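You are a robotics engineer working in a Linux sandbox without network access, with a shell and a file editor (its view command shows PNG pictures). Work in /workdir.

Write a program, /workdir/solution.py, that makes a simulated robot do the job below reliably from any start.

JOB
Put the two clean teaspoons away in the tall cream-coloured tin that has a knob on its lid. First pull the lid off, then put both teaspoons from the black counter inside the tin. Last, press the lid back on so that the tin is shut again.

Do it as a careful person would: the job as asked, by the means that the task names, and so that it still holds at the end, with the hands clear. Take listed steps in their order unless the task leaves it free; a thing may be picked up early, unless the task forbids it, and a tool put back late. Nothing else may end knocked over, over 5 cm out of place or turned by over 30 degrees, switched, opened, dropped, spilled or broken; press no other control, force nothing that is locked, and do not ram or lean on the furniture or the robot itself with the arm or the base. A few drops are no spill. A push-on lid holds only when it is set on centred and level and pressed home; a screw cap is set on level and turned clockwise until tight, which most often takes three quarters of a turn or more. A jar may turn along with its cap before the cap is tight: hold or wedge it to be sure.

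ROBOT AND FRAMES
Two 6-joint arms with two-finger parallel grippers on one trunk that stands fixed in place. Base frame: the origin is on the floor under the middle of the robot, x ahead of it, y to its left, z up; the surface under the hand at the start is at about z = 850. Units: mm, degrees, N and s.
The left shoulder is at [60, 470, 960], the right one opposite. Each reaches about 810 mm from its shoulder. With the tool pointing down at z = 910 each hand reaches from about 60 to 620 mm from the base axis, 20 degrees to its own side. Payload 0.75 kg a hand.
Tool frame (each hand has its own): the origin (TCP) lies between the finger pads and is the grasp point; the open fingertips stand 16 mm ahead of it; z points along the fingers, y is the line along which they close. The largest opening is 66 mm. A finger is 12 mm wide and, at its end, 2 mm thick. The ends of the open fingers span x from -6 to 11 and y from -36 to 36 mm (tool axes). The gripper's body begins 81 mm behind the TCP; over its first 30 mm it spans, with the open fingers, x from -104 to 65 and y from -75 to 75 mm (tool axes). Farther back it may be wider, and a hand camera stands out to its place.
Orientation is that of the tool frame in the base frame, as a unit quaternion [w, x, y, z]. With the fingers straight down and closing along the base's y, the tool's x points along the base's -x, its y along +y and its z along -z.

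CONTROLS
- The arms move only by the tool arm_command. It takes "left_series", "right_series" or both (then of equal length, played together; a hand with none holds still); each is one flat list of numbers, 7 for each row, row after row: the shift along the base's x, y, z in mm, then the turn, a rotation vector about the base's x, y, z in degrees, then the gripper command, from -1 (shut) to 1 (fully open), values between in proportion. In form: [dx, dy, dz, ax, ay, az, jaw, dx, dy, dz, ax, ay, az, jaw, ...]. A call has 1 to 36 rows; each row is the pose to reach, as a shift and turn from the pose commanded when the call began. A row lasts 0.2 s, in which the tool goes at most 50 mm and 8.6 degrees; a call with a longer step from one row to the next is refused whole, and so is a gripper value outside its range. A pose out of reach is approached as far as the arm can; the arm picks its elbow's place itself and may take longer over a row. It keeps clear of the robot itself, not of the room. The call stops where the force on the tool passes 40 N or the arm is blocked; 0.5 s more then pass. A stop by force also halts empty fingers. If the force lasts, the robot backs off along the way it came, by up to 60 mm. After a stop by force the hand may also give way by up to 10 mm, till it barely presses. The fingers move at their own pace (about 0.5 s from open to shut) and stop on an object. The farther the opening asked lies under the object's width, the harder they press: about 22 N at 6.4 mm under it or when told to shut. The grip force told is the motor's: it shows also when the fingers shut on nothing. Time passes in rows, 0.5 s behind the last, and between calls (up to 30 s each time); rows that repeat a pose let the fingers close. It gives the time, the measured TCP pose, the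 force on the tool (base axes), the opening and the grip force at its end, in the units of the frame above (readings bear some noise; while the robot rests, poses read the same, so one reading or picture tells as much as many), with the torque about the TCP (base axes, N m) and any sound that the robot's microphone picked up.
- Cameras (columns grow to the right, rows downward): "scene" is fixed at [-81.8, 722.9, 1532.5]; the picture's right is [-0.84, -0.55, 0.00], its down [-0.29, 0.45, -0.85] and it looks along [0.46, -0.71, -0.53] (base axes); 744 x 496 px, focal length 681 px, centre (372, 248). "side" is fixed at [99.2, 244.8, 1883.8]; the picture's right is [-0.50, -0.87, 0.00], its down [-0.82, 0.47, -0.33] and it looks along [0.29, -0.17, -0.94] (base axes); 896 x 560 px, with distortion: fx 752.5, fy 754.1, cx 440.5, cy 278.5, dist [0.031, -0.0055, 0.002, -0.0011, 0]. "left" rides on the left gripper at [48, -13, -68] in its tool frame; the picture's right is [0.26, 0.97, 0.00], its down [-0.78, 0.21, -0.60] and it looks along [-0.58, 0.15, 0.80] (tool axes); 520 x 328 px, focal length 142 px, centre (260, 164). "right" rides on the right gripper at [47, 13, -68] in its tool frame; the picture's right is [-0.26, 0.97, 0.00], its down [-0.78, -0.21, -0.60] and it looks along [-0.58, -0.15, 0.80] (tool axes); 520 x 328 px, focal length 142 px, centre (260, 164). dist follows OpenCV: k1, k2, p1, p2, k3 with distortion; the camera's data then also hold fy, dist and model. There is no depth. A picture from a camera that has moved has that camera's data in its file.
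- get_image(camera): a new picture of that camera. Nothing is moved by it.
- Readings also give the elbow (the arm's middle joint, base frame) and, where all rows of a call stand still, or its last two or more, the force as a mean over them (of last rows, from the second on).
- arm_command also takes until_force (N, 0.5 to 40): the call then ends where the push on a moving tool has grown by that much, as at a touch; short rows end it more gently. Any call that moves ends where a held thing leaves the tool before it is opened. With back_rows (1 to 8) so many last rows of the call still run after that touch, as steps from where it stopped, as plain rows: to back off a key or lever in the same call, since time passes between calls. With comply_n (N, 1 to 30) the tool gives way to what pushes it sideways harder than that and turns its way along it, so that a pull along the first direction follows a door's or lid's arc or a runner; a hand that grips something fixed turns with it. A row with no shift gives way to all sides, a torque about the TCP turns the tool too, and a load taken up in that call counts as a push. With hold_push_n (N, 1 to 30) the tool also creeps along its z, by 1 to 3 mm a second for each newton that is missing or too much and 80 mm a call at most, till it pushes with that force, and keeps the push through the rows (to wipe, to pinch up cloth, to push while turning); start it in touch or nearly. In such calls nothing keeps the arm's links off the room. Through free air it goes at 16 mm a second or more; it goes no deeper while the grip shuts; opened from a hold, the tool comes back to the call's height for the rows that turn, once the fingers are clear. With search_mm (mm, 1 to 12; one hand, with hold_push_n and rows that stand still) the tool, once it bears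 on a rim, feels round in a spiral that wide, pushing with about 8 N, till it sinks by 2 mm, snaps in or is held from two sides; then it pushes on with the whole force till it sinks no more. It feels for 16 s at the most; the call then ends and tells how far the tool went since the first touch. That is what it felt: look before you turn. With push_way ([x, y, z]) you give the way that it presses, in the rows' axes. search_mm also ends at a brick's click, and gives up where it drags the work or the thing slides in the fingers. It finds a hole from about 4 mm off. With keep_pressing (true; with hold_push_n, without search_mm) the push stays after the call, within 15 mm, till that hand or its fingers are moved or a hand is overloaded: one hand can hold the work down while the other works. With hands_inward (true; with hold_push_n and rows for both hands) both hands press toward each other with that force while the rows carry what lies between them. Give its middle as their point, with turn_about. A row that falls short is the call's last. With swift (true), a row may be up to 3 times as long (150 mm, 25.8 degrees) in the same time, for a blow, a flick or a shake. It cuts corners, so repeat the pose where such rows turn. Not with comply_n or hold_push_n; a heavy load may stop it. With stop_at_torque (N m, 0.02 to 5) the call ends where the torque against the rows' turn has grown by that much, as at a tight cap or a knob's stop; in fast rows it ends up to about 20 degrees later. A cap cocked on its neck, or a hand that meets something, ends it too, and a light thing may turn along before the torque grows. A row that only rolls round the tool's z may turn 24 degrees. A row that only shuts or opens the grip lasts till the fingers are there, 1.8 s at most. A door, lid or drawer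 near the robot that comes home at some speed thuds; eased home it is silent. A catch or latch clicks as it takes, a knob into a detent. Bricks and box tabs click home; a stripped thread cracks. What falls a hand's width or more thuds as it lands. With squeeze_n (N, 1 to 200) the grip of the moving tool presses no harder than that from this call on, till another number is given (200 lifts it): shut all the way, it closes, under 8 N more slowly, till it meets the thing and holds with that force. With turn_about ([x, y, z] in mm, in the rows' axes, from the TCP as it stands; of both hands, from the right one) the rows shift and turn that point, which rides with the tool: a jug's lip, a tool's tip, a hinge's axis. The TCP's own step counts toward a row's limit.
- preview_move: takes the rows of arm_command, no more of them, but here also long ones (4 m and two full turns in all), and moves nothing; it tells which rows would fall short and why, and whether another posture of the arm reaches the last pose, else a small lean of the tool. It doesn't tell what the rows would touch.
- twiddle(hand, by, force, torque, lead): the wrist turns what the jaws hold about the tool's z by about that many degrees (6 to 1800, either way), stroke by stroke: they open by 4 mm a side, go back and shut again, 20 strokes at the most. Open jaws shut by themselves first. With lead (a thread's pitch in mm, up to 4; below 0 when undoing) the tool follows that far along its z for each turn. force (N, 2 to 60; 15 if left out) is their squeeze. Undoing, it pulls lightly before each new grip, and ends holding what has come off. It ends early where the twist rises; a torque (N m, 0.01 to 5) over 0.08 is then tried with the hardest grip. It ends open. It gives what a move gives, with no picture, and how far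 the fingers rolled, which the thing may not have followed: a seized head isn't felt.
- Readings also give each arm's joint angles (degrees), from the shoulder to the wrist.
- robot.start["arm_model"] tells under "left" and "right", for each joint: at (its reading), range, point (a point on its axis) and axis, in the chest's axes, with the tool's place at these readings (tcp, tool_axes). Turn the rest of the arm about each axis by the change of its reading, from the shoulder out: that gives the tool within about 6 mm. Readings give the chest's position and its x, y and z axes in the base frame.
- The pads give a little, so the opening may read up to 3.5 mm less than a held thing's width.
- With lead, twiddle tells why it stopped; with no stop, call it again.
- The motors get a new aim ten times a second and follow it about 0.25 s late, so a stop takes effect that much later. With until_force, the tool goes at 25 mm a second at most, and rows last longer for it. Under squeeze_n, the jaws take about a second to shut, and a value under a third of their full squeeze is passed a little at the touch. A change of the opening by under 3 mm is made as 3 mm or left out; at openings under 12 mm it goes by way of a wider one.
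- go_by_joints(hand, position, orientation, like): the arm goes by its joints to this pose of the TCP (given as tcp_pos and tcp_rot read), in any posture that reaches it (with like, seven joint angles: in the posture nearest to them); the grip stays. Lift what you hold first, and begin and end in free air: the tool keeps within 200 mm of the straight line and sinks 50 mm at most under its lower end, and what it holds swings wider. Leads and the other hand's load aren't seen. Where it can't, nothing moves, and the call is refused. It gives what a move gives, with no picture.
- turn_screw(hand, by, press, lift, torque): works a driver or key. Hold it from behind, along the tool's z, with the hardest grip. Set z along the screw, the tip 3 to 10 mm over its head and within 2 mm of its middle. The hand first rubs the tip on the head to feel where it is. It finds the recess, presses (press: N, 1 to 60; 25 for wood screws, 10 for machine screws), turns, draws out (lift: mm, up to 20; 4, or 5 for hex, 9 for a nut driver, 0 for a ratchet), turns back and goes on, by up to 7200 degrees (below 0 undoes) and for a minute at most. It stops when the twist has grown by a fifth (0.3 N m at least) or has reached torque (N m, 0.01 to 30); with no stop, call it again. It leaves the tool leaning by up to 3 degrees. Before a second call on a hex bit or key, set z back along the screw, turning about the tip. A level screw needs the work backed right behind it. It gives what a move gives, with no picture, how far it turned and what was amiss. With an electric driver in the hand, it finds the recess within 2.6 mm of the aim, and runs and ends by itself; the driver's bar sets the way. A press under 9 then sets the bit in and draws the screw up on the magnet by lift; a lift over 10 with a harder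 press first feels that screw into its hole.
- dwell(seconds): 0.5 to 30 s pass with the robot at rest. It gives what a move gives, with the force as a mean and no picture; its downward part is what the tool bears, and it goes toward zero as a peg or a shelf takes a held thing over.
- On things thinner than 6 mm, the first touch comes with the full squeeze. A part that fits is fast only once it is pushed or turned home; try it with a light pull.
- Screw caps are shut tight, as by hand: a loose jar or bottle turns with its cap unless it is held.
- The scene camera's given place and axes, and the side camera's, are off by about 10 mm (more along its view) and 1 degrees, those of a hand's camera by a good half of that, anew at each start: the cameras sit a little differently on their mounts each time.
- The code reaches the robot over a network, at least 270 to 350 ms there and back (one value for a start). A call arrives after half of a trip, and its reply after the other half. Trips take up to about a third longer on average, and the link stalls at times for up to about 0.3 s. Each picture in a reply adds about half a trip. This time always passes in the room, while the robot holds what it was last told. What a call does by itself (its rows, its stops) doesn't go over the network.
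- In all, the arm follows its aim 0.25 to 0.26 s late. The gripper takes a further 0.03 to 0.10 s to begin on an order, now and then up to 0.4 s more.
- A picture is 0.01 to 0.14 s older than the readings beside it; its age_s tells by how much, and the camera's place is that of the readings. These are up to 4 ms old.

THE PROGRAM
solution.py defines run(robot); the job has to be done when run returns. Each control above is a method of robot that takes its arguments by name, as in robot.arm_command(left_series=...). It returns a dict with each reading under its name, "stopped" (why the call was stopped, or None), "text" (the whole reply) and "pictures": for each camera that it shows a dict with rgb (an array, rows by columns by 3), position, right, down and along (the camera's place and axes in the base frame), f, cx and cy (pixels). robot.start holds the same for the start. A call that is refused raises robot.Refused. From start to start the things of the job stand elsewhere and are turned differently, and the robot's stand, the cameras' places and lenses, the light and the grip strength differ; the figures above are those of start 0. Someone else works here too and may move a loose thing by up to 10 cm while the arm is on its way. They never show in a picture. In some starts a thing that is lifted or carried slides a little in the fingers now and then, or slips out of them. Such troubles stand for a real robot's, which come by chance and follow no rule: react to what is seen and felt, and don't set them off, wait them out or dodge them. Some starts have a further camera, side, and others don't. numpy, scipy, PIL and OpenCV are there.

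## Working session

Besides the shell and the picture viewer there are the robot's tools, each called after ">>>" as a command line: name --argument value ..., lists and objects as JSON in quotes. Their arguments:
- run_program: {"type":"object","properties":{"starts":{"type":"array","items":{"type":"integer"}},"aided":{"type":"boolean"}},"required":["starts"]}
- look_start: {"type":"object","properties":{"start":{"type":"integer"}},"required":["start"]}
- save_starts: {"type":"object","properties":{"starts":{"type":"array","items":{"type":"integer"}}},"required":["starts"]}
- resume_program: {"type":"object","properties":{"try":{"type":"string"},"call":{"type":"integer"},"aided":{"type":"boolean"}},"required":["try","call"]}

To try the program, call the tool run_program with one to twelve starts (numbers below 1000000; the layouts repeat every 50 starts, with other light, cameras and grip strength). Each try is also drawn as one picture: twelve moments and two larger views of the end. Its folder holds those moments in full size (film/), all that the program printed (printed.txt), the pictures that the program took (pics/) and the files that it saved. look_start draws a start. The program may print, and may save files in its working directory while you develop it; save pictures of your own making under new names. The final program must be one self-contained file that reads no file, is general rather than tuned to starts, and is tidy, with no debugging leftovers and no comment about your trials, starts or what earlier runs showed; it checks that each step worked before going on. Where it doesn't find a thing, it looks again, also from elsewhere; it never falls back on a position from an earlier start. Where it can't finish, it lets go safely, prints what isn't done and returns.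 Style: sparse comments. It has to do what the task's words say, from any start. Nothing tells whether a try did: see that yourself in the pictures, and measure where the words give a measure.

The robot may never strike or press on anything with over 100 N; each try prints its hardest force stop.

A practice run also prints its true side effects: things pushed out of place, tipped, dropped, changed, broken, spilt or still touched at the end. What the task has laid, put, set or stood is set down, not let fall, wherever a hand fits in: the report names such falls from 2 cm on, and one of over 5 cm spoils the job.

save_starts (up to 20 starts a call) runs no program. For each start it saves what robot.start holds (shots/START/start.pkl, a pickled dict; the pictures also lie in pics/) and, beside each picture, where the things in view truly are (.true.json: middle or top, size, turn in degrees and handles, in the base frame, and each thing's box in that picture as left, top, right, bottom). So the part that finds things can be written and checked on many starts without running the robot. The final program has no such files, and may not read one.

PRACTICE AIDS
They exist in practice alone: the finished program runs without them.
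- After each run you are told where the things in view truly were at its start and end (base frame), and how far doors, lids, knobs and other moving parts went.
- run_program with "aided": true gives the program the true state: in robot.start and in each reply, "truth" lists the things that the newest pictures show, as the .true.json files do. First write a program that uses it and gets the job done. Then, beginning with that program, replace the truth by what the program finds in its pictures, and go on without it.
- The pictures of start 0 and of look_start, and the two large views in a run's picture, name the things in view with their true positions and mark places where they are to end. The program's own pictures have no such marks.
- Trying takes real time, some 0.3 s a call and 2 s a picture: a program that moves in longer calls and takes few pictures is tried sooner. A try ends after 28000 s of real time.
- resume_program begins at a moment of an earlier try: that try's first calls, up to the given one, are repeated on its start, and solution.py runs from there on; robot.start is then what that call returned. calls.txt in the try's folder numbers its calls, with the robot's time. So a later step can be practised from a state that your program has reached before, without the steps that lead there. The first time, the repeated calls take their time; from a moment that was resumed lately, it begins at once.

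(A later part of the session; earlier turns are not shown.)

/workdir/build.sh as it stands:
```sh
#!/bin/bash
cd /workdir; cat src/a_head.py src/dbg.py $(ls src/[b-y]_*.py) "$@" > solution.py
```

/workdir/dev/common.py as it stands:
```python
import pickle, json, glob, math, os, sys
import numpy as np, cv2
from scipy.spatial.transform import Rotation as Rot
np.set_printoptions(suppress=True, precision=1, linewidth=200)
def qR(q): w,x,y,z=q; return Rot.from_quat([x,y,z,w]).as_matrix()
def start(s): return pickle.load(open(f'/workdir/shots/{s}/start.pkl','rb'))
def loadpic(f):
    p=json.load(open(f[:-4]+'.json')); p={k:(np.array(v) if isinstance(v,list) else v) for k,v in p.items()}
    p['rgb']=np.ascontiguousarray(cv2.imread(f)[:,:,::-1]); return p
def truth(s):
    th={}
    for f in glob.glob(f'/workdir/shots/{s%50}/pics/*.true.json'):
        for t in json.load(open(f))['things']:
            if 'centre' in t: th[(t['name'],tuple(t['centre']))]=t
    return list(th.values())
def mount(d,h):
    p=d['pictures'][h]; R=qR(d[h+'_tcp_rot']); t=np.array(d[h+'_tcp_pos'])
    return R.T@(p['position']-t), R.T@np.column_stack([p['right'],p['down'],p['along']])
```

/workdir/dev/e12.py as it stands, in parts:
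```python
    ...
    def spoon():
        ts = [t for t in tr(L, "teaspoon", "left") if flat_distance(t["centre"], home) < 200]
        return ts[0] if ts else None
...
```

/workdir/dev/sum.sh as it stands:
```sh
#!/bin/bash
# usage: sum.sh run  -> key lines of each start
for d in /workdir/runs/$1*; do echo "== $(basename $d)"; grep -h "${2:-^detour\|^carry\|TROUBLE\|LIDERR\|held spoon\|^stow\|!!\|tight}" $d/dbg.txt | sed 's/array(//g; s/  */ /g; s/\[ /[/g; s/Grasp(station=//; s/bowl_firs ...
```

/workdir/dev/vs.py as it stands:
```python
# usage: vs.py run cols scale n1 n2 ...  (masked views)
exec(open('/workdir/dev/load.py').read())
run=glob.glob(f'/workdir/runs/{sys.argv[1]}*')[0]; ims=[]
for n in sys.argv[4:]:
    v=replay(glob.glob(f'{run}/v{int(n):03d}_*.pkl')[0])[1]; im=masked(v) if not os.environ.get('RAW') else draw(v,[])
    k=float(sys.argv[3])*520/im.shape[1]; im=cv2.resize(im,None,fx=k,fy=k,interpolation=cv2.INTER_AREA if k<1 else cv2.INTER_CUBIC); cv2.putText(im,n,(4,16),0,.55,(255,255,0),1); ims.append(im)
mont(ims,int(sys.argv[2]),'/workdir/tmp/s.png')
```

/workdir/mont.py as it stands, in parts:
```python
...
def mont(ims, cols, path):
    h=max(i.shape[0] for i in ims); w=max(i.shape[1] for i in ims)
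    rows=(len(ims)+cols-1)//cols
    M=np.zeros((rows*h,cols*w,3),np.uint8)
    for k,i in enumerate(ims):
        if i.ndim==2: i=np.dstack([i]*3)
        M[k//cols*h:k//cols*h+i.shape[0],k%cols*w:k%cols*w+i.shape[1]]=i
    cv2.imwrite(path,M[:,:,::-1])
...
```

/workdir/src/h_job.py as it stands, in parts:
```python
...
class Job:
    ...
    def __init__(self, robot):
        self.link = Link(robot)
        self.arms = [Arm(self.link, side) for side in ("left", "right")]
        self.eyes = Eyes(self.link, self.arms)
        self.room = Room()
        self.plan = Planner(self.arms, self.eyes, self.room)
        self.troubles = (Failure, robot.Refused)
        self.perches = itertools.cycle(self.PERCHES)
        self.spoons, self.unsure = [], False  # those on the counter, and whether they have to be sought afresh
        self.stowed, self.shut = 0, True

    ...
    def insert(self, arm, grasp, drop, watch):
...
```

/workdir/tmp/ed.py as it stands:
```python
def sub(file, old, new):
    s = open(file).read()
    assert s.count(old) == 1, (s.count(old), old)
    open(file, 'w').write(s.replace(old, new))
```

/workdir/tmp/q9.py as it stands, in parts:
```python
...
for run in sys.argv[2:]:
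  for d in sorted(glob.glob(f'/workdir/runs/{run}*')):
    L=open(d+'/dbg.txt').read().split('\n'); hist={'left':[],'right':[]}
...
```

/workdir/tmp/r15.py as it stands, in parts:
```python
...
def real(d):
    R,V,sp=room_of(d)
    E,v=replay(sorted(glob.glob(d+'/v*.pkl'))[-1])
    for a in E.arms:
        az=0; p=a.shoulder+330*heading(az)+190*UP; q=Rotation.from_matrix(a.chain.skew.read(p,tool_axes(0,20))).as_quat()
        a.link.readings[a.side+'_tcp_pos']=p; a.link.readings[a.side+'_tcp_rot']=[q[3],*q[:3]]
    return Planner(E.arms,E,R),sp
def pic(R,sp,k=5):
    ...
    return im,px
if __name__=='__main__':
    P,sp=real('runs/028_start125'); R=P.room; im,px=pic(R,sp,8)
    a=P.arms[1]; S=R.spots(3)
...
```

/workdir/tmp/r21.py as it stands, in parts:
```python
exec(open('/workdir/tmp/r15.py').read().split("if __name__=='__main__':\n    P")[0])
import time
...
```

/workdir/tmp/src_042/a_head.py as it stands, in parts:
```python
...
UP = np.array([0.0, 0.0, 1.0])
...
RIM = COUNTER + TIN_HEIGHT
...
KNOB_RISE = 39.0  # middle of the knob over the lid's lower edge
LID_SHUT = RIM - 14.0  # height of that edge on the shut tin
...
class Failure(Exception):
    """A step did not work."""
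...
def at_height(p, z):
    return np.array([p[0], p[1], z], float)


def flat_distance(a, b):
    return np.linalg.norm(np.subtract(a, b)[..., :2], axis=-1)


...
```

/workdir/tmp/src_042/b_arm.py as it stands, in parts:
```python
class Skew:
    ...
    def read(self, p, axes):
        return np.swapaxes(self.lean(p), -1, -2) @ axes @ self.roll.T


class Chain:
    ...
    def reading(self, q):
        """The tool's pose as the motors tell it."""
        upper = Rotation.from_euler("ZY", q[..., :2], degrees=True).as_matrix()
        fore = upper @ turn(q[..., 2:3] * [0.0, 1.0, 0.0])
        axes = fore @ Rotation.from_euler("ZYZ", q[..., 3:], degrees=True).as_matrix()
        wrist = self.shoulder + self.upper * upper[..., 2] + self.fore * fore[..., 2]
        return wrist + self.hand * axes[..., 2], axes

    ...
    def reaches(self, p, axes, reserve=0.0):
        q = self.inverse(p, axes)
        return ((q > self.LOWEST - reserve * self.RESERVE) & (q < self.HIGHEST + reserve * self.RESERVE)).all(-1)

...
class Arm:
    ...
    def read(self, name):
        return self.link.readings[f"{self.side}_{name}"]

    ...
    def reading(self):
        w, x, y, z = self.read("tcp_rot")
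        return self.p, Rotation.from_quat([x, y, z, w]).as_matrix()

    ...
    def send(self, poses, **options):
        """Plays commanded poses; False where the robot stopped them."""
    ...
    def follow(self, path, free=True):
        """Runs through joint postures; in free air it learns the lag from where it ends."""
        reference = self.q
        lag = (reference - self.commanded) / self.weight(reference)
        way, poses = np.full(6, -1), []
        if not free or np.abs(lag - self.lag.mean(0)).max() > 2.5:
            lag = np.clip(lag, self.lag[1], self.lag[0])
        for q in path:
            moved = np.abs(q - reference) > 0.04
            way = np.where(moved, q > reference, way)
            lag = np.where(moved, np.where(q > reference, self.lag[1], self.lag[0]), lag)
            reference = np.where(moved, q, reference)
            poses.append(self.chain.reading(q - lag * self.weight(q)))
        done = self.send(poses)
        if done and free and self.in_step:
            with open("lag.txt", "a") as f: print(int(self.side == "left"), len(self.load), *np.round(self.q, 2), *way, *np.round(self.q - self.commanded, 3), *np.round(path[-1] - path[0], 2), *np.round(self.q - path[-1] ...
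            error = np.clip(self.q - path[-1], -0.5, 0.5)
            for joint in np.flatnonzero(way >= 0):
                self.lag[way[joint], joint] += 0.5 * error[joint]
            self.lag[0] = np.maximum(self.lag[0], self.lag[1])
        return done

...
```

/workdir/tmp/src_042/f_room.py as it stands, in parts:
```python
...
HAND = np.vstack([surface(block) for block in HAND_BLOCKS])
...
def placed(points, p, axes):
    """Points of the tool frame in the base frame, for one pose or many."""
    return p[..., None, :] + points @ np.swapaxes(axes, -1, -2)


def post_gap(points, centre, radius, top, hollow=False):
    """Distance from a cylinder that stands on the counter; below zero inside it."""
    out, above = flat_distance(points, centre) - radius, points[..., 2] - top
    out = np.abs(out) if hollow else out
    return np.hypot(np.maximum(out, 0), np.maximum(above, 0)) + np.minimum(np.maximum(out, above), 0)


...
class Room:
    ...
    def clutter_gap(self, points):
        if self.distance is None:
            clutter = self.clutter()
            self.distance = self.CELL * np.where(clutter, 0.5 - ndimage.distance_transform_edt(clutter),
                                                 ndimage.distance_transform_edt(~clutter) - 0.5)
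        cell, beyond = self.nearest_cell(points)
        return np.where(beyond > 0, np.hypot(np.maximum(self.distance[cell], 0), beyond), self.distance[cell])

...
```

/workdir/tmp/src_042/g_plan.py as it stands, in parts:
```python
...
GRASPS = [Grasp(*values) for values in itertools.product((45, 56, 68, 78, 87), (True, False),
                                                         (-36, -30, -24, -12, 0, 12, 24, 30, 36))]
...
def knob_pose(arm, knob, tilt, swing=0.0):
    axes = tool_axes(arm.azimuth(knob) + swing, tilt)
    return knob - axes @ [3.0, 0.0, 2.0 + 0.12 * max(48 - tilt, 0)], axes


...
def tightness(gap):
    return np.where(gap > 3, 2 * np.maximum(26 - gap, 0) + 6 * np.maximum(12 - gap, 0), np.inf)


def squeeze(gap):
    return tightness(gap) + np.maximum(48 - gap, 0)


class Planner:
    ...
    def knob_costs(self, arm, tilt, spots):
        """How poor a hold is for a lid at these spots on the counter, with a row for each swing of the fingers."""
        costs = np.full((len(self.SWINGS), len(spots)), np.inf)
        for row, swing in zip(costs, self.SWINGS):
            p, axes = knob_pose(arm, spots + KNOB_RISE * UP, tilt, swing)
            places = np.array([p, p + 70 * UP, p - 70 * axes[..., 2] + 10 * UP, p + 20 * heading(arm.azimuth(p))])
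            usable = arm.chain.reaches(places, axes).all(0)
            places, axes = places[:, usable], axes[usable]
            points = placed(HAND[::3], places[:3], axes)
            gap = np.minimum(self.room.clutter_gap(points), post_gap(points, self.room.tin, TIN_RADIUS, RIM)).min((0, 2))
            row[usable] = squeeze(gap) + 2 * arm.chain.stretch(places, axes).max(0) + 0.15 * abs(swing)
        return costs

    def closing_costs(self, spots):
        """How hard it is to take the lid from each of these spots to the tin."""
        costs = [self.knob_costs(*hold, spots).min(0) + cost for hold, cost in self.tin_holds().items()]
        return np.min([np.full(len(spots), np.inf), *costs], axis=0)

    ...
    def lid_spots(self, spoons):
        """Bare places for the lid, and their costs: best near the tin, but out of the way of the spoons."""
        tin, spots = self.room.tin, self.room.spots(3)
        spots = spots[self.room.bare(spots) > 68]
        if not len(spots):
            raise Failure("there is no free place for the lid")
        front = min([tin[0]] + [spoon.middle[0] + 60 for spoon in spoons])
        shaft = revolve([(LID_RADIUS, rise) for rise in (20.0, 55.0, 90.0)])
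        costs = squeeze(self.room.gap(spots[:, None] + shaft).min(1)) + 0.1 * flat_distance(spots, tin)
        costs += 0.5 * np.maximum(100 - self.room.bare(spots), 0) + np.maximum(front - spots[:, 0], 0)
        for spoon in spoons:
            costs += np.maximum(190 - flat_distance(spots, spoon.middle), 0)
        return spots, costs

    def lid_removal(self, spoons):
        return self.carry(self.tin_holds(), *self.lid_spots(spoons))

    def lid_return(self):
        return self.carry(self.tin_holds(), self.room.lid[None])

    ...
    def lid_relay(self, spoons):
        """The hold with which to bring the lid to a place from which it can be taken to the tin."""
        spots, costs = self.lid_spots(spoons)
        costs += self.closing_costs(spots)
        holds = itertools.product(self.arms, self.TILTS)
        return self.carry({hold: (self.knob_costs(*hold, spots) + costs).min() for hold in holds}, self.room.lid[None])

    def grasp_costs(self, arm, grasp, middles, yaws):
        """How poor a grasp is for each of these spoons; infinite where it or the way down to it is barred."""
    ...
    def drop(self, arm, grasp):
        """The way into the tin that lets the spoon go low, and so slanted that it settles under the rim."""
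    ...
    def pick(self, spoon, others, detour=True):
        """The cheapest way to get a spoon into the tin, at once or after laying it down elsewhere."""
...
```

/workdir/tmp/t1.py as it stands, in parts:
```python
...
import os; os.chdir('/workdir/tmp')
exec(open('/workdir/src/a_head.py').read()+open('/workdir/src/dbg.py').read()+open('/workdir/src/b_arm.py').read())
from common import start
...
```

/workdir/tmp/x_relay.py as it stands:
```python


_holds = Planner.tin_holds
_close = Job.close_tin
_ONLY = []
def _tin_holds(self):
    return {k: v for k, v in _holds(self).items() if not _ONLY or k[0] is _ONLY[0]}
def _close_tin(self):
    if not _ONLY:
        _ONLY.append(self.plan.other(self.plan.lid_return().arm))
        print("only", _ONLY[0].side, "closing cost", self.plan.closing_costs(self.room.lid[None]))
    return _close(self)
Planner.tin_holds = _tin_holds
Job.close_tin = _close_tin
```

```bash
cd /workdir; python3 - <<'E'
import glob,re,numpy as np
rows=[]
for d in sorted(glob.glob('/workdir/runs/03[6-9]*')+glob.glob('/workdir/runs/04*')):
    L=open(d+'/dbg.txt').read().split('\n')
    for i,l in enumerate(L):
        m=re.match(r'\[(\d+)\] (.) (move|travel) t=\S+ p=\[([^\]]*)\] err=\[([^\]]*)\].* w=(\S+)',l)
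        if m:
            e=np.array(m[5].split(),float); p=np.array(m[4].split(),float); rows.append((np.linalg.norm(e),d[14:],m[1],m[2],m[3],p,e,float(m[6])))
np.set_printoptions(suppress=True,precision=1)
for kind in ('travel','move'):
    r=[x for x in rows if x[4]==kind and (kind=='travel' or x[7]>60)]
    print(kind,len(r),np.percentile([x[0] for x in r],[50,90,99,99.9]))
    for x in sorted(r,key=lambda x:-x[0])[:12]: print('  ',*x[1:])
E
python3 dev/vs.py 039_start225 3 1.1 44 45 46 49 50 51; grep -h "^carry\|TROUBLE" runs/039_start225/dbg.txt; python3 -c "
import sys; sys.path[:0]=['/workdir/dev']
from common import truth
print([(t['name'],t['centre']) for t in truth(25) if 'centre' in t][:8])"
```

```text
travel 3182 [ 1.9  3.8  6.7 12.6]
   039_start225 174 r travel [ 477.7  -59.6 1020.1] [ -4.1   2.6 -14.1] 66.0
   039_start223 215 r travel [ 499.7   42.3 1023.9] [ -4.2  -1.  -14. ] 65.9
   039_start223 222 r travel [ 503.2   43.1 1024.2] [ -0.5  -0.5 -13.7] 65.9
   039_start225 172 r travel [ 500.2 -202.6 1056.6] [ -2.4   6.1 -11.2] 66.0
   039_start225 184 r travel [496.1 -21.1 936. ] [ -2.2   0.1 -10.7] 66.0
   037_start135 192 r travel [ 587.4   58.8 1090.5] [-0.8  1.9 -9.8] 6.5
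   036_start135 317 l travel [ 390.6  467.5 1159.4] [ 0.6 -2.6  9.3] 66.0
   038_start130 108 l travel [ 502.2   30.1 1084.4] [ 0.1 -0.5  9.3] 65.9
   039_start223 201 r travel [ 505.5   32.5 1029.1] [-0.6 -0.6 -8.8] 65.9
   039_start219 98 l travel [ 503.1   56.5 1093. ] [-0.7  1.5 -8.5] 6.5
   037_start116 339 r travel [ 552.   -55.6 1048.5] [ 7.8 -2.1 -2.7] 66.0
   039_start223 153 l travel [ 605.2   -6.5 1089.9] [ 0.3 -0.4 -8.5] 1.4
move 455 [ 1.6  3.3 11.9 30.3]
   039_start225 163 r move [546.   16.9 920.6] [ 8.5  0.9 29.8] 66.0
   039_start225 164 r move [545.5  16.1 919.2] [ 8.   0.1 28.4] 66.0
   039_start225 165 r move [545.5  15.2 918.1] [ 8.  -0.8 27.3] 66.0
   039_start225 166 r move [545.2  15.3 917.7] [ 7.7 -0.7 26.9] 66.0
   039_start225 161 r move [523.3   0.3 925.3] [ 1.9  1.4 15.3] 66.0
   037_start145 164 l move [668.1 169.7 931.2] [ 4.3 -0.7  7.8] 65.6
   037_start145 72 l move [648.9 175.9 948.7] [-0.5  0.  -7.3] 66.0
   039_start225 186 r move [521.1  -1.  904.9] [-0.7 -0.7 -7.1] 66.0
   039_start224 209 r move [ 654.4 -248.4  906. ] [-3.3  0.2 -6. ] 66.0
   039_start219 72 l move [599.2 224.6 936.1] [-0.3  1.4 -6.1] 65.6
   042_start270 337 r move [469.4 -81.2 906.2] [ 1.6 -1.5  5.5] 65.9
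   037_start142 70 r move [ 648.8 -170.3  947.5] [-0.5 -0.7 -5.4] 65.9
carry right [536.  16. 850.] 51 0 160.55073995384316
carry right [537.   14.9 850. ] 51 0 140.5
TROUBLE close_tin the fingers missed the knob
carry right [534.1  15.8 850. ] 48 0 136.0
[('tea canister', [570.0, -145.0, 917.0]), ('teaspoon', [460.0, 200.0, 857.0]), ('teaspoon', [480.0, -190.0, 857.0]), ('lid', [570.0, -145.0, 993.0]), ('can of tomatoes', [380.0, 0.0, 905.0]), ('ramekin', [400.0, -360.0, 873.0]), ('garlic bulb', [619.0, 519.0, 877.0]), ('garlic skin', [608.0, 517.0, 866.0])]
```

View /workdir/tmp/s.png

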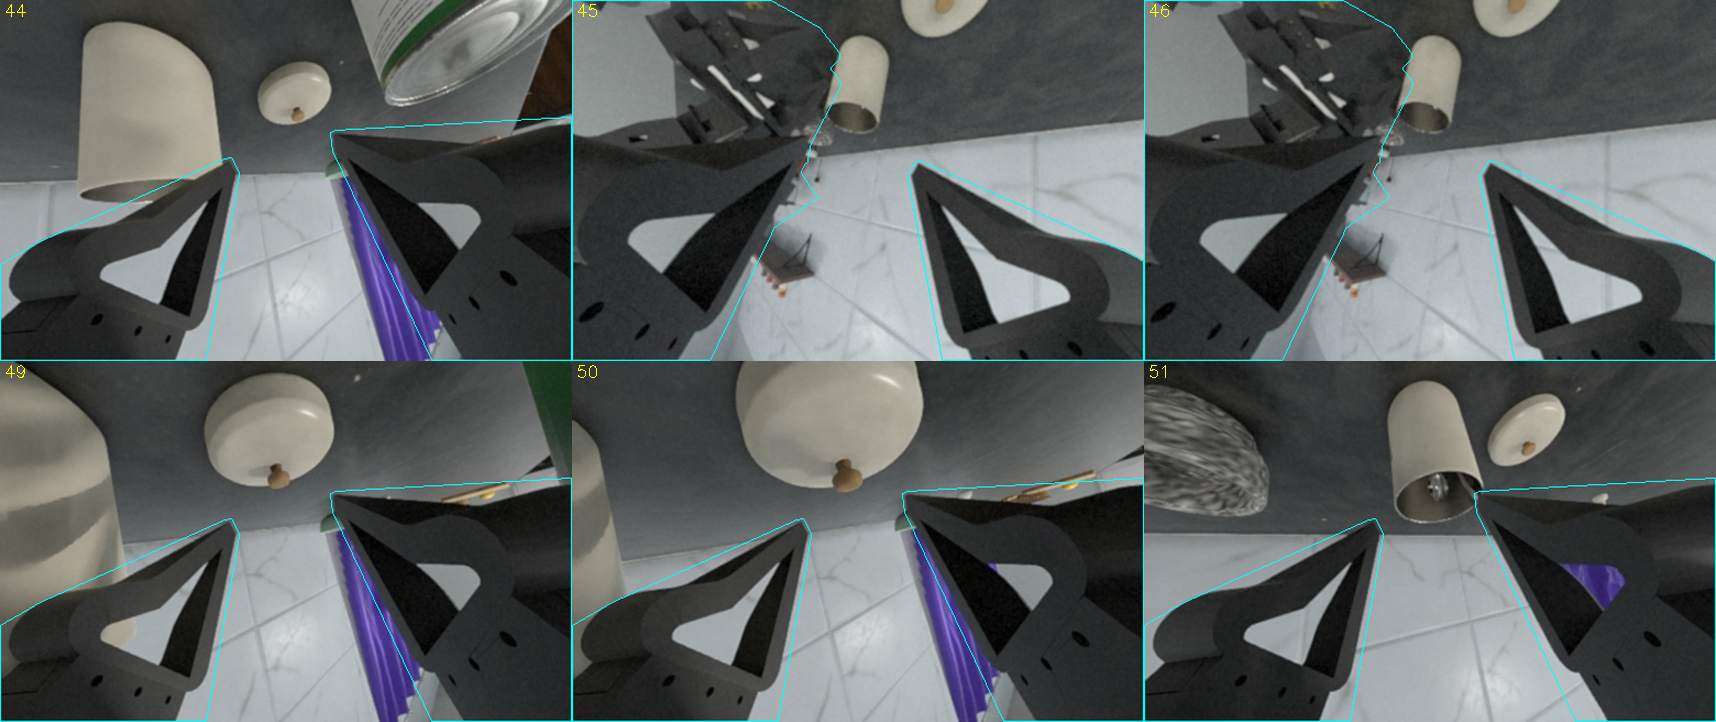

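```bash
cd /workdir; cat > tmp/r22.py <<'E'
exec(open('/workdir/tmp/r15.py').read().split("if __name__=='__main__':\n    P")[0])
ims=[]
for d in sys.argv[1:]:
    P,sp=real('runs/'+d); R=P.room; im,px=pic(R,sp,12)
    R.lid=at_height(R.tin,LID_SHUT)
    S,c=P.lid_spots(sp); k=P.closing_costs(S); b=P.lid_removal(sp); print(d,b.arm.side,b.spot,b.tilt,b.swing,b.cost)
    for s,x,y in zip(S,c,k):
        if np.isfinite(x+y): cv2.putText(im,f'{x:.0f}',(px(s)[0]-12,px(s)[1]-2),0,.4,(255,255,255)); cv2.putText(im,f'{y:.0f}',(px(s)[0]-12,px(s)[1]+10),0,.4,(0,0,0))
    ims.append(im[100:900,900:2100])
mont(ims,1,'tmp/s.png')
E
ls -d runs/*25 runs/*75; python3 tmp/r22.py 039_start225; grep -h "^carry" runs/03*25/dbg.txt runs/03*75/dbg.txt
```

```text
runs/009_start25
runs/020_start25
runs/028_start125
runs/029_start175
runs/039_start225
039_start225 right [ 680. -248.  850.] 51 0 171.55976061261617
carry right [536.  16. 850.] 51 0 160.55073995384316
carry right [537.   14.9 850. ] 51 0 140.5
carry right [534.1  15.8 850. ] 48 0 136.0grep: runs/03*75/dbg.txt: No such file or directory
```

View /workdir/tmp/s.png

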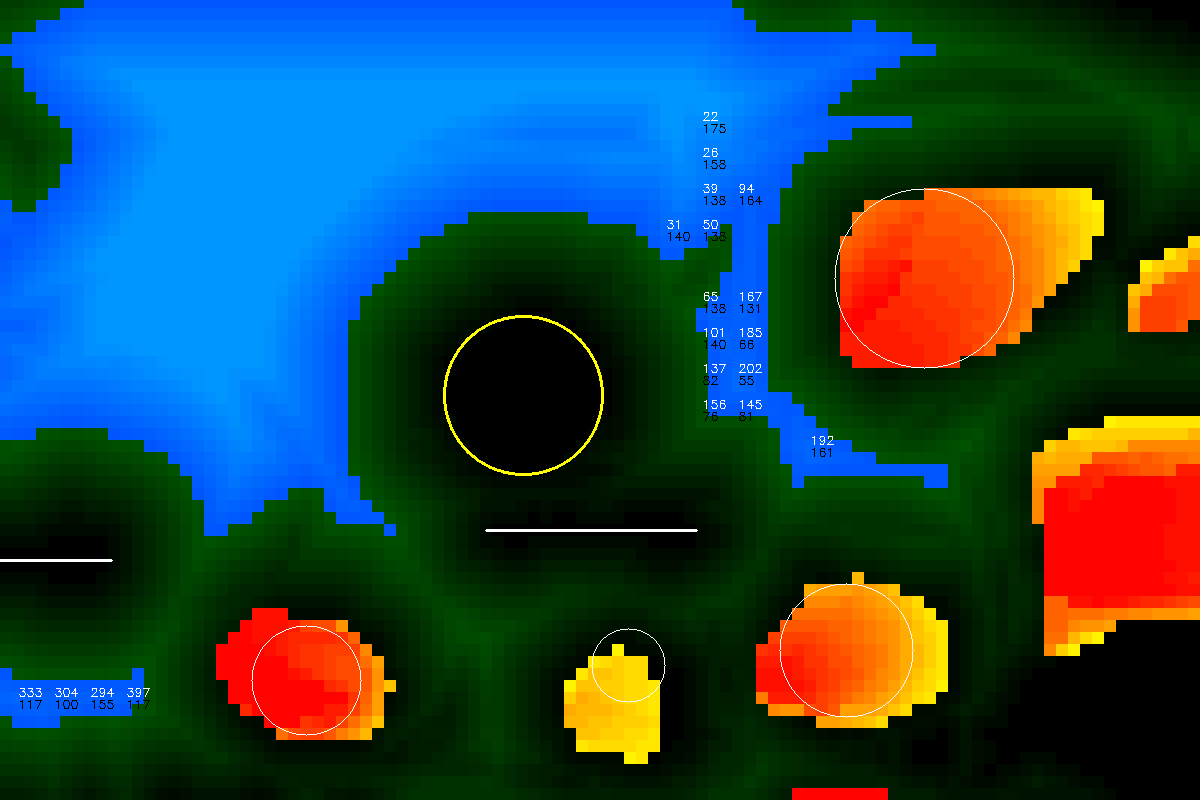

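```bash
cd /workdir; cat > tmp/r23.py <<'E'
exec(open('/workdir/tmp/r15.py').read().split("if __name__=='__main__':\n    P")[0])
for d in sys.argv[1:]:
    P,sp=real('runs/'+d); R=P.room
    for spot in ([680,-248],[536,16],[560,-272],[584,-272],[584,-296],[608,-296],[560,-296]):
        R.lid=np.array([*spot,850.])
        try: c=P.lid_return()
        except Failure: print(spot,'none'); continue
        p,axes=knob_pose(c.arm,R.lid+KNOB_RISE*UP,c.tilt,c.swing); pts=placed(HAND,p,axes)
        s=sp[1]; pk=P.pick(s,[]); g=pk.grasp
        print(spot,c.tilt,c.swing,round(c.cost),'hand gaps',R.clutter_gap(pts).min().round(),post_gap(pts,R.tin,53,RIM).min().round(),f'pick {pk.cost:.0f} {pk.arm.side} {g.station},{int(g.bowl_first)},{g.lean}',pk.stage and pk.stage.middle)
    R.lid=None
    for arm in P.arms[1:]:
        print([t for t in range(12,61,3) if arm.chain.reaches(*knob_pose(arm,R.tin+(KNOB_RISE+28)*UP,t),reserve=0.7)])
E
python3 tmp/r23.py 039_start225; grep -h "^carry" runs/03[6-9]*/dbg.txt runs/04*/dbg.txt | awk '{print int($NF)}' | sort -n | tr '\n' ' '
```

```text
[680, -248] 51 0 140 hand gaps 4.0 6.0 pick 178 right 78,0,24 None
[536, 16] none
[560, -272] 39 15 76 hand gaps 14.0 51.0 pick 178 right 78,0,24 None
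[584, -272] 36 0 82 hand gaps 7.0 13.0 pick 178 right 78,0,24 None
[584, -296] 42 -15 55 hand gaps 19.0 26.0 pick 178 right 78,0,24 None
[608, -296] 48 -15 66 hand gaps 12.0 25.0 pick 178 right 78,0,24 None
[560, -296] 36 -30 81 hand gaps 17.0 22.0 pick 178 right 78,0,24 None
[24, 27, 30, 33, 36, 39, 42, 45, 48, 51, 54, 57, 60]
0 0 0 0 0 0 0 0 0 0 2 2 2 2 2 2 3 4 5 7 8 9 10 10 11 11 11 14 15 15 15 15 15 15 17 18 18 18 18 18 19 19 19 19 19 19 20 20 20 20 20 20 21 21 21 21 22 22 23 23 25 26 27 28 28 28 28 29 30 30 30 30 31 31 31 31 31 32 32 32 32 33 34 36 37 40 41 46 48 48 98 104 104 136 140 160 164 
```

```bash
cd /workdir; cat > tmp/r24.py <<'E'
exec(open('/workdir/tmp/r15.py').read().split("if __name__=='__main__':\n    P")[0])
src=open('/workdir/src/g_plan.py').read()
new=src.replace("return tightness(gap) + np.maximum(48 - gap, 0)","return 2 * tightness(gap) + np.maximum(48 - gap, 0)").replace("costs += np.maximum(190 - flat_distance(spots, spoon.middle), 0)","costs += 0.6 * np.maximum(190 - flat_distance(spots, spoon.middle), 0)")
G=dict(globals()); exec(new,G)
seen=set()
for run in sys.argv[1:]:
  for d in sorted(glob.glob(f'runs/{run}*')):
    n=int(d.split('start')[1])%50
    if n in seen: continue
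    seen.add(n)
    try: P,sp=real(d)
    except Exception as e: print(d,'skip',e); continue
    R=P.room; o=[]
    for Q in (P,G['Planner'](P.arms,P.eyes,R)):
        R.lid=at_height(R.tin,LID_SHUT); c=Q.lid_removal(sp); o.append((c.arm.side,c.spot[:2].tolist(),c.tilt,c.swing))
    if o[0]!=o[1]:
        for x in o:
            R.lid=np.array([*x[1],850.]); print(d[5:],x,[round(P.pick(s,[],False).cost) if np.isfinite(min(P.grasp_costs(a,g,s.middle[None],[s.yaw])[0] for a in P.arms for g in GRASPS if g.lean>=0 and P.drop(a,g))) else None for s in sp],flush=True)
print(len(seen),'layouts')
E
(timeout 550 python3 tmp/r24.py 039 042 > tmp/o1.txt 2>&1 & timeout 550 python3 tmp/r24.py 038 041 > tmp/o2.txt 2>&1; wait); cat tmp/o1.txt tmp/o2.txt
```

```text
no tin scene
039_start225 ('right', [680.0, -248.0], 51, 0) [67, 178]
039_start225 ('right', [584.0, -272.0], 36, 0) [67, 178]
039_start227 ('right', [632.0, -176.0], 57, -15) [43, 43]
039_start227 ('right', [608.0, -176.0], 57, -15) [43, 43]
no tin scene
12 layouts
no tin scene
10 layouts
```

```bash
cd /workdir; python3 - <<'E'
import sys; sys.path.insert(0,'/workdir/tmp')
from ed import sub
f='/workdir/src/g_plan.py'
sub(f,"return tightness(gap) + np.maximum(48 - gap, 0)","return 2 * tightness(gap) + np.maximum(48 - gap, 0)")
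sub(f,"costs += np.maximum(190 - flat_distance(spots, spoon.middle), 0)","costs += 0.6 * np.maximum(190 - flat_distance(spots, spoon.middle), 0)")
sub(f,"points = placed(HAND[::3], places[:3], axes)","points = placed(HAND, places[:3], axes)")
f='/workdir/src/b_arm.py'
sub(f,'''        done = self.send(poses)
        if done and free and self.in_step:
''','''        done = self.send(poses)
        if done and free and np.linalg.norm(self.p - self.chain.reading(path[-1])[0]) > 22:
            raise Failure(f"the {self.side} hand has met something")
        if done and free and self.in_step:
''')
E
cat > tmp/r25.py <<'E'
exec(open('/workdir/tmp/r15.py').read().split("if __name__=='__main__':\n    P")[0])
import time
print(len(HAND))
for d in sys.argv[1:]:
    P,sp=real('runs/'+d); R=P.room; R.lid=at_height(R.tin,LID_SHUT); R.clutter_gap(R.tin)
    t=time.time(); c=P.lid_removal(sp); t1=time.time()-t; R.lid=c.spot
    p,axes=knob_pose(c.arm,R.lid+KNOB_RISE*UP,c.tilt,c.swing); pts=placed(HAND,p,axes)
    t=time.time()
    try: P.lid_relay([])
    except Failure: pass
    print(d,c.arm.side,c.spot,c.tilt,c.swing,round(c.cost),'gaps',R.clutter_gap(pts).min().round(),post_gap(pts,R.tin,53,RIM).min().round(),f'{t1:.1f}s relay {time.time()-t:.1f}s')
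E
python3 tmp/r25.py 039_start225 039_start200 039_start223; grep -n "e=\[" runs/04*/dbg.txt runs/039*/dbg.txt | python3 -c "
import sys,re,numpy as np
o=[]
for l in sys.stdin:
    m=re.search(r' (move|travel) .*err=\[([^\]]*)\]',l)
    if m:
        e=np.linalg.norm(np.array(m[2].split(),float))
        if e>16: o.append((round(e),l.split(':')[0][5:17],m[1],re.search(r'p=\[[^\]]*\]',l)[0],re.search(r'w=\S+',l)[0]))
print(len(o)); print(*[x for x in o if not 17<float(x[4][2:])<22][:20],sep='\n')"
```

```text
666
039_start225 right [ 560. -272.  850.] 36 0 248 gaps 21.0 27.0 0.7s relay 3.5s
039_start200 left [584. 112. 850.] 48 0 19 gaps 118.0 57.0 4.5s relay 7.6s
039_start223 left [608. 184. 850.] 60 -15 36 gaps 160.0 107.0 1.2s relay 4.1s
4
(31, '039_start225', 'move', 'p=[546.   16.9 920.6]', 'w=66.0')
(30, '039_start225', 'move', 'p=[545.5  16.1 919.2]', 'w=66.0')
(28, '039_start225', 'move', 'p=[545.5  15.2 918.1]', 'w=66.0')
(28, '039_start225', 'move', 'p=[545.2  15.3 917.7]', 'w=66.0')
```

```bash
cd /workdir; python3 - <<'E'
import sys; sys.path.insert(0,'/workdir/tmp')
from ed import sub
sub('/workdir/src/h_job.py','self.troubles = (Failure, robot.Refused)','self.troubles = (Failure, ValueError, robot.Refused)')
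E
./build.sh tmp/x_relay.py; df -h /workdir | tail -1; rm -rf runs/0[0-2]*/v*.pkl
```

```text
/dev/vda        252G  8.0G   74G  10% /
```

>>> run_program --starts '[287,208]' --aided true

```text
start 287: the program ran to its end; ended at 787 s after 388 calls; force stops 0; side effects: none; picture: runs/043_start287/film.png
truly, at the start (base frame, mm): tea canister middle [579.0, 7.0, 917.0], turned 55.0 degrees; teaspoon middle [410.0, 250.0, 857.0], turned -90.0 degrees; teaspoon middle [430.0, -140.0, 857.0], turned -90.0 degrees; can of tomatoes middle [330.0, 50.0, 905.0], turned -90.0 degrees; lid middle [579.0, 7.0, 993.0], turned 55.0 degrees; ramekin middle [350.0, -310.0, 873.0], turned -90.0 degrees
truly, at the end (base frame, mm): tea canister middle [577.0, 5.0, 917.0], turned 53.0 degrees; teaspoon middle [593.0, 3.0, 917.0], turned 138.0 degrees; teaspoon middle [585.0, 7.0, 913.0], turned -146.0 degrees; kitchen scale middle [390.0, -530.0, 859.0], turned -90.0 degrees; kitchen scale tare button middle [304.0, -585.0, 869.0], slid to -0.0 (shut 0.0, open 2.0); ramekin middle [350.0, -310.0, 873.0], turned -90.0 degrees; garlic bulb middle [569.0, 569.0, 877.0], turned -90.0 degrees; garlic skin middle [558.0, 566.0, 866.0], turned -90.0 degrees; garlic skin middle [563.0, 555.0, 866.0], turned -90.0 degrees; mortar middle [598.0, -362.0, 895.0], turned -90.0 degrees; garlic skin middle [579.0, 557.0, 866.0], turned -90.0 degrees; pestle middle [620.0, -570.0, 869.0], turned -65.0 degrees
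truly, parts that move: kitchen scale tare button slides from 0 (shut) to 2 (open) mm: -0 at the start, -0 to -0 on the way, -0 at the end; dial turns from 0 (shut) to 355 (open) degrees: 0 at the start, 0 to 0 on the way, 0 at the end
  trouble: stow_spoon 96 something slipped out of the left hand
  trouble: stow_spoon 135 a teaspoon is not where it was
  trouble: stow_spoon 218 something slipped out of the right hand
only right closing cost [inf]

start 208: the program ran to its end; ended at 512 s after 261 calls; force stops 0; side effects: none; picture: runs/043_start208/film.png
truly, at the start (base frame, mm): tea canister middle [571.0, 22.0, 917.0], turned 158.0 degrees; teaspoon middle [410.0, 150.0, 857.0], turned -90.0 degrees; teaspoon middle [430.0, -240.0, 857.0], turned -90.0 degrees; can of tomatoes middle [330.0, -50.0, 905.0], turned -90.0 degrees; lid middle [571.0, 22.0, 993.0], turned 158.0 degrees; ramekin middle [350.0, -410.0, 873.0], turned -90.0 degrees
truly, at the end (base frame, mm): tea canister middle [563.0, 24.0, 917.0], turned 150.0 degrees; teaspoon middle [572.0, 19.0, 914.0], turned 125.0 degrees; teaspoon middle [562.0, 24.0, 906.0], turned -141.0 degrees; ramekin middle [350.0, -410.0, 873.0], turned -90.0 degrees; garlic bulb middle [569.0, 469.0, 877.0], turned -90.0 degrees; kitchen scale middle [390.0, -630.0, 859.0], turned -90.0 degrees; mortar middle [598.0, -462.0, 895.0], turned -90.0 degrees; garlic skin middle [558.0, 467.0, 866.0], turned -90.0 degrees; garlic skin middle [563.0, 456.0, 866.0], turned -90.0 degrees; garlic skin middle [578.0, 457.0, 866.0], turned -90.0 degrees; kitchen scale tare button middle [304.0, -685.0, 869.0], slid to -0.0 (shut 0.0, open 2.0); pestle middle [620.0, -670.0, 869.0], turned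 -65.0 degrees
truly, parts that move: kitchen scale tare button slides from 0 (shut) to 2 (open) mm: -0 at the start, -0 to -0 on the way, -0 at the end; dial turns from 0 (shut) to 355 (open) degrees: 0 at the start, 0 to 0 on the way, 0 at the end
only right closing cost [inf]
```

```bash
cd /workdir; dev/sum.sh 043 '^relay\|^carry\|TROUBLE\|LIDERR\|!!\|tight\|held spoon\|^stow'; ./build.sh
```

```text
== 043_start208
carry left [608. 184. 850.] 54 -15 29.7
 !! pop 
stow left 45, True, 12) 38.1
 =  tilt 72 tip [0.5 1.8 17. ] ('relerr', [2.6, -2.5, -6.8]), 74)
 =  tilt 72 tip [-16. 16. -71.8] ('relerr', [1.9, -2.4, -6.6]), 74)
stow right 45, True, 0) 45.1
 =  tilt 72 tip [-1.6 -0.6 15.5] ('relerr', [-3.2, 6.6, -3.4]), 75)
 =  tilt 72 tip [-23.8 -15.7 -67.4] ('relerr', [-4.1, 9.2, -3.4]), 75)
relay left [609.8 187.4 850. ] 36 0 358.7
carry right [394.8 107.9 850. ] 60 -45 283.0
 = LIDERR  0.4 -5.1 0.5 tilt 13
 !! snap 
== 043_start287
carry left [680. 136. 850.] 57 -15 33.0
 !! pop 
stow left 45, True, 12) 38.1
 !!  stopped in row 4 (left hand): the held thing left the tool; the commanded pose is now the measured one
TROUBLE stow_spoon something slipped out of the left hand
stow left 45, True, 12) 38.1
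TROUBLE stow_spoon a teaspoon is not where it was
stow left 45, True, 12) 38.1
 =  tilt 72 tip [-0.4 1.5 16.6] ('relerr', [-2.4, -3.2, 8.7]), 77)
 =  tilt 72 tip [-16.3 15.1 -72.4] ('relerr', [-4.2, -6.3, 8.7]), 77)
stow right 45, True, 0) 45.1
 !!  stopped in row 4 (right hand): the held thing left the tool; the commanded pose is now the measured one
TROUBLE stow_spoon something slipped out of the right hand
stow right 56, True, 0) 50.8
 =  tilt 65 tip [-3.8 -0.3 18.9] ('relerr', [2.8, 5.8, 0.7]), 70)
 =  tilt 65 tip [-24. -15.7 -58.5] ('relerr', [2.5, 5.1, 0.4]), 70)
relay left [684.2 130.6 850. ] 60 -15 494.3
 tight route -5.3 [99.0, 14.0, 58.0, 77.0, 99.0, 12.0, 23.0, 58.0, 99.0]
carry right [439.2 29.7 850. ] 60 30 96.5
 tight route -16.0 [76.0, 35.0, 27.0, 81.0, 59.0, 12.0, 28.0, 62.0, 17.0]
 = LIDERR  1.4 -1.9 2.1 tilt 12
 !! snap 
```

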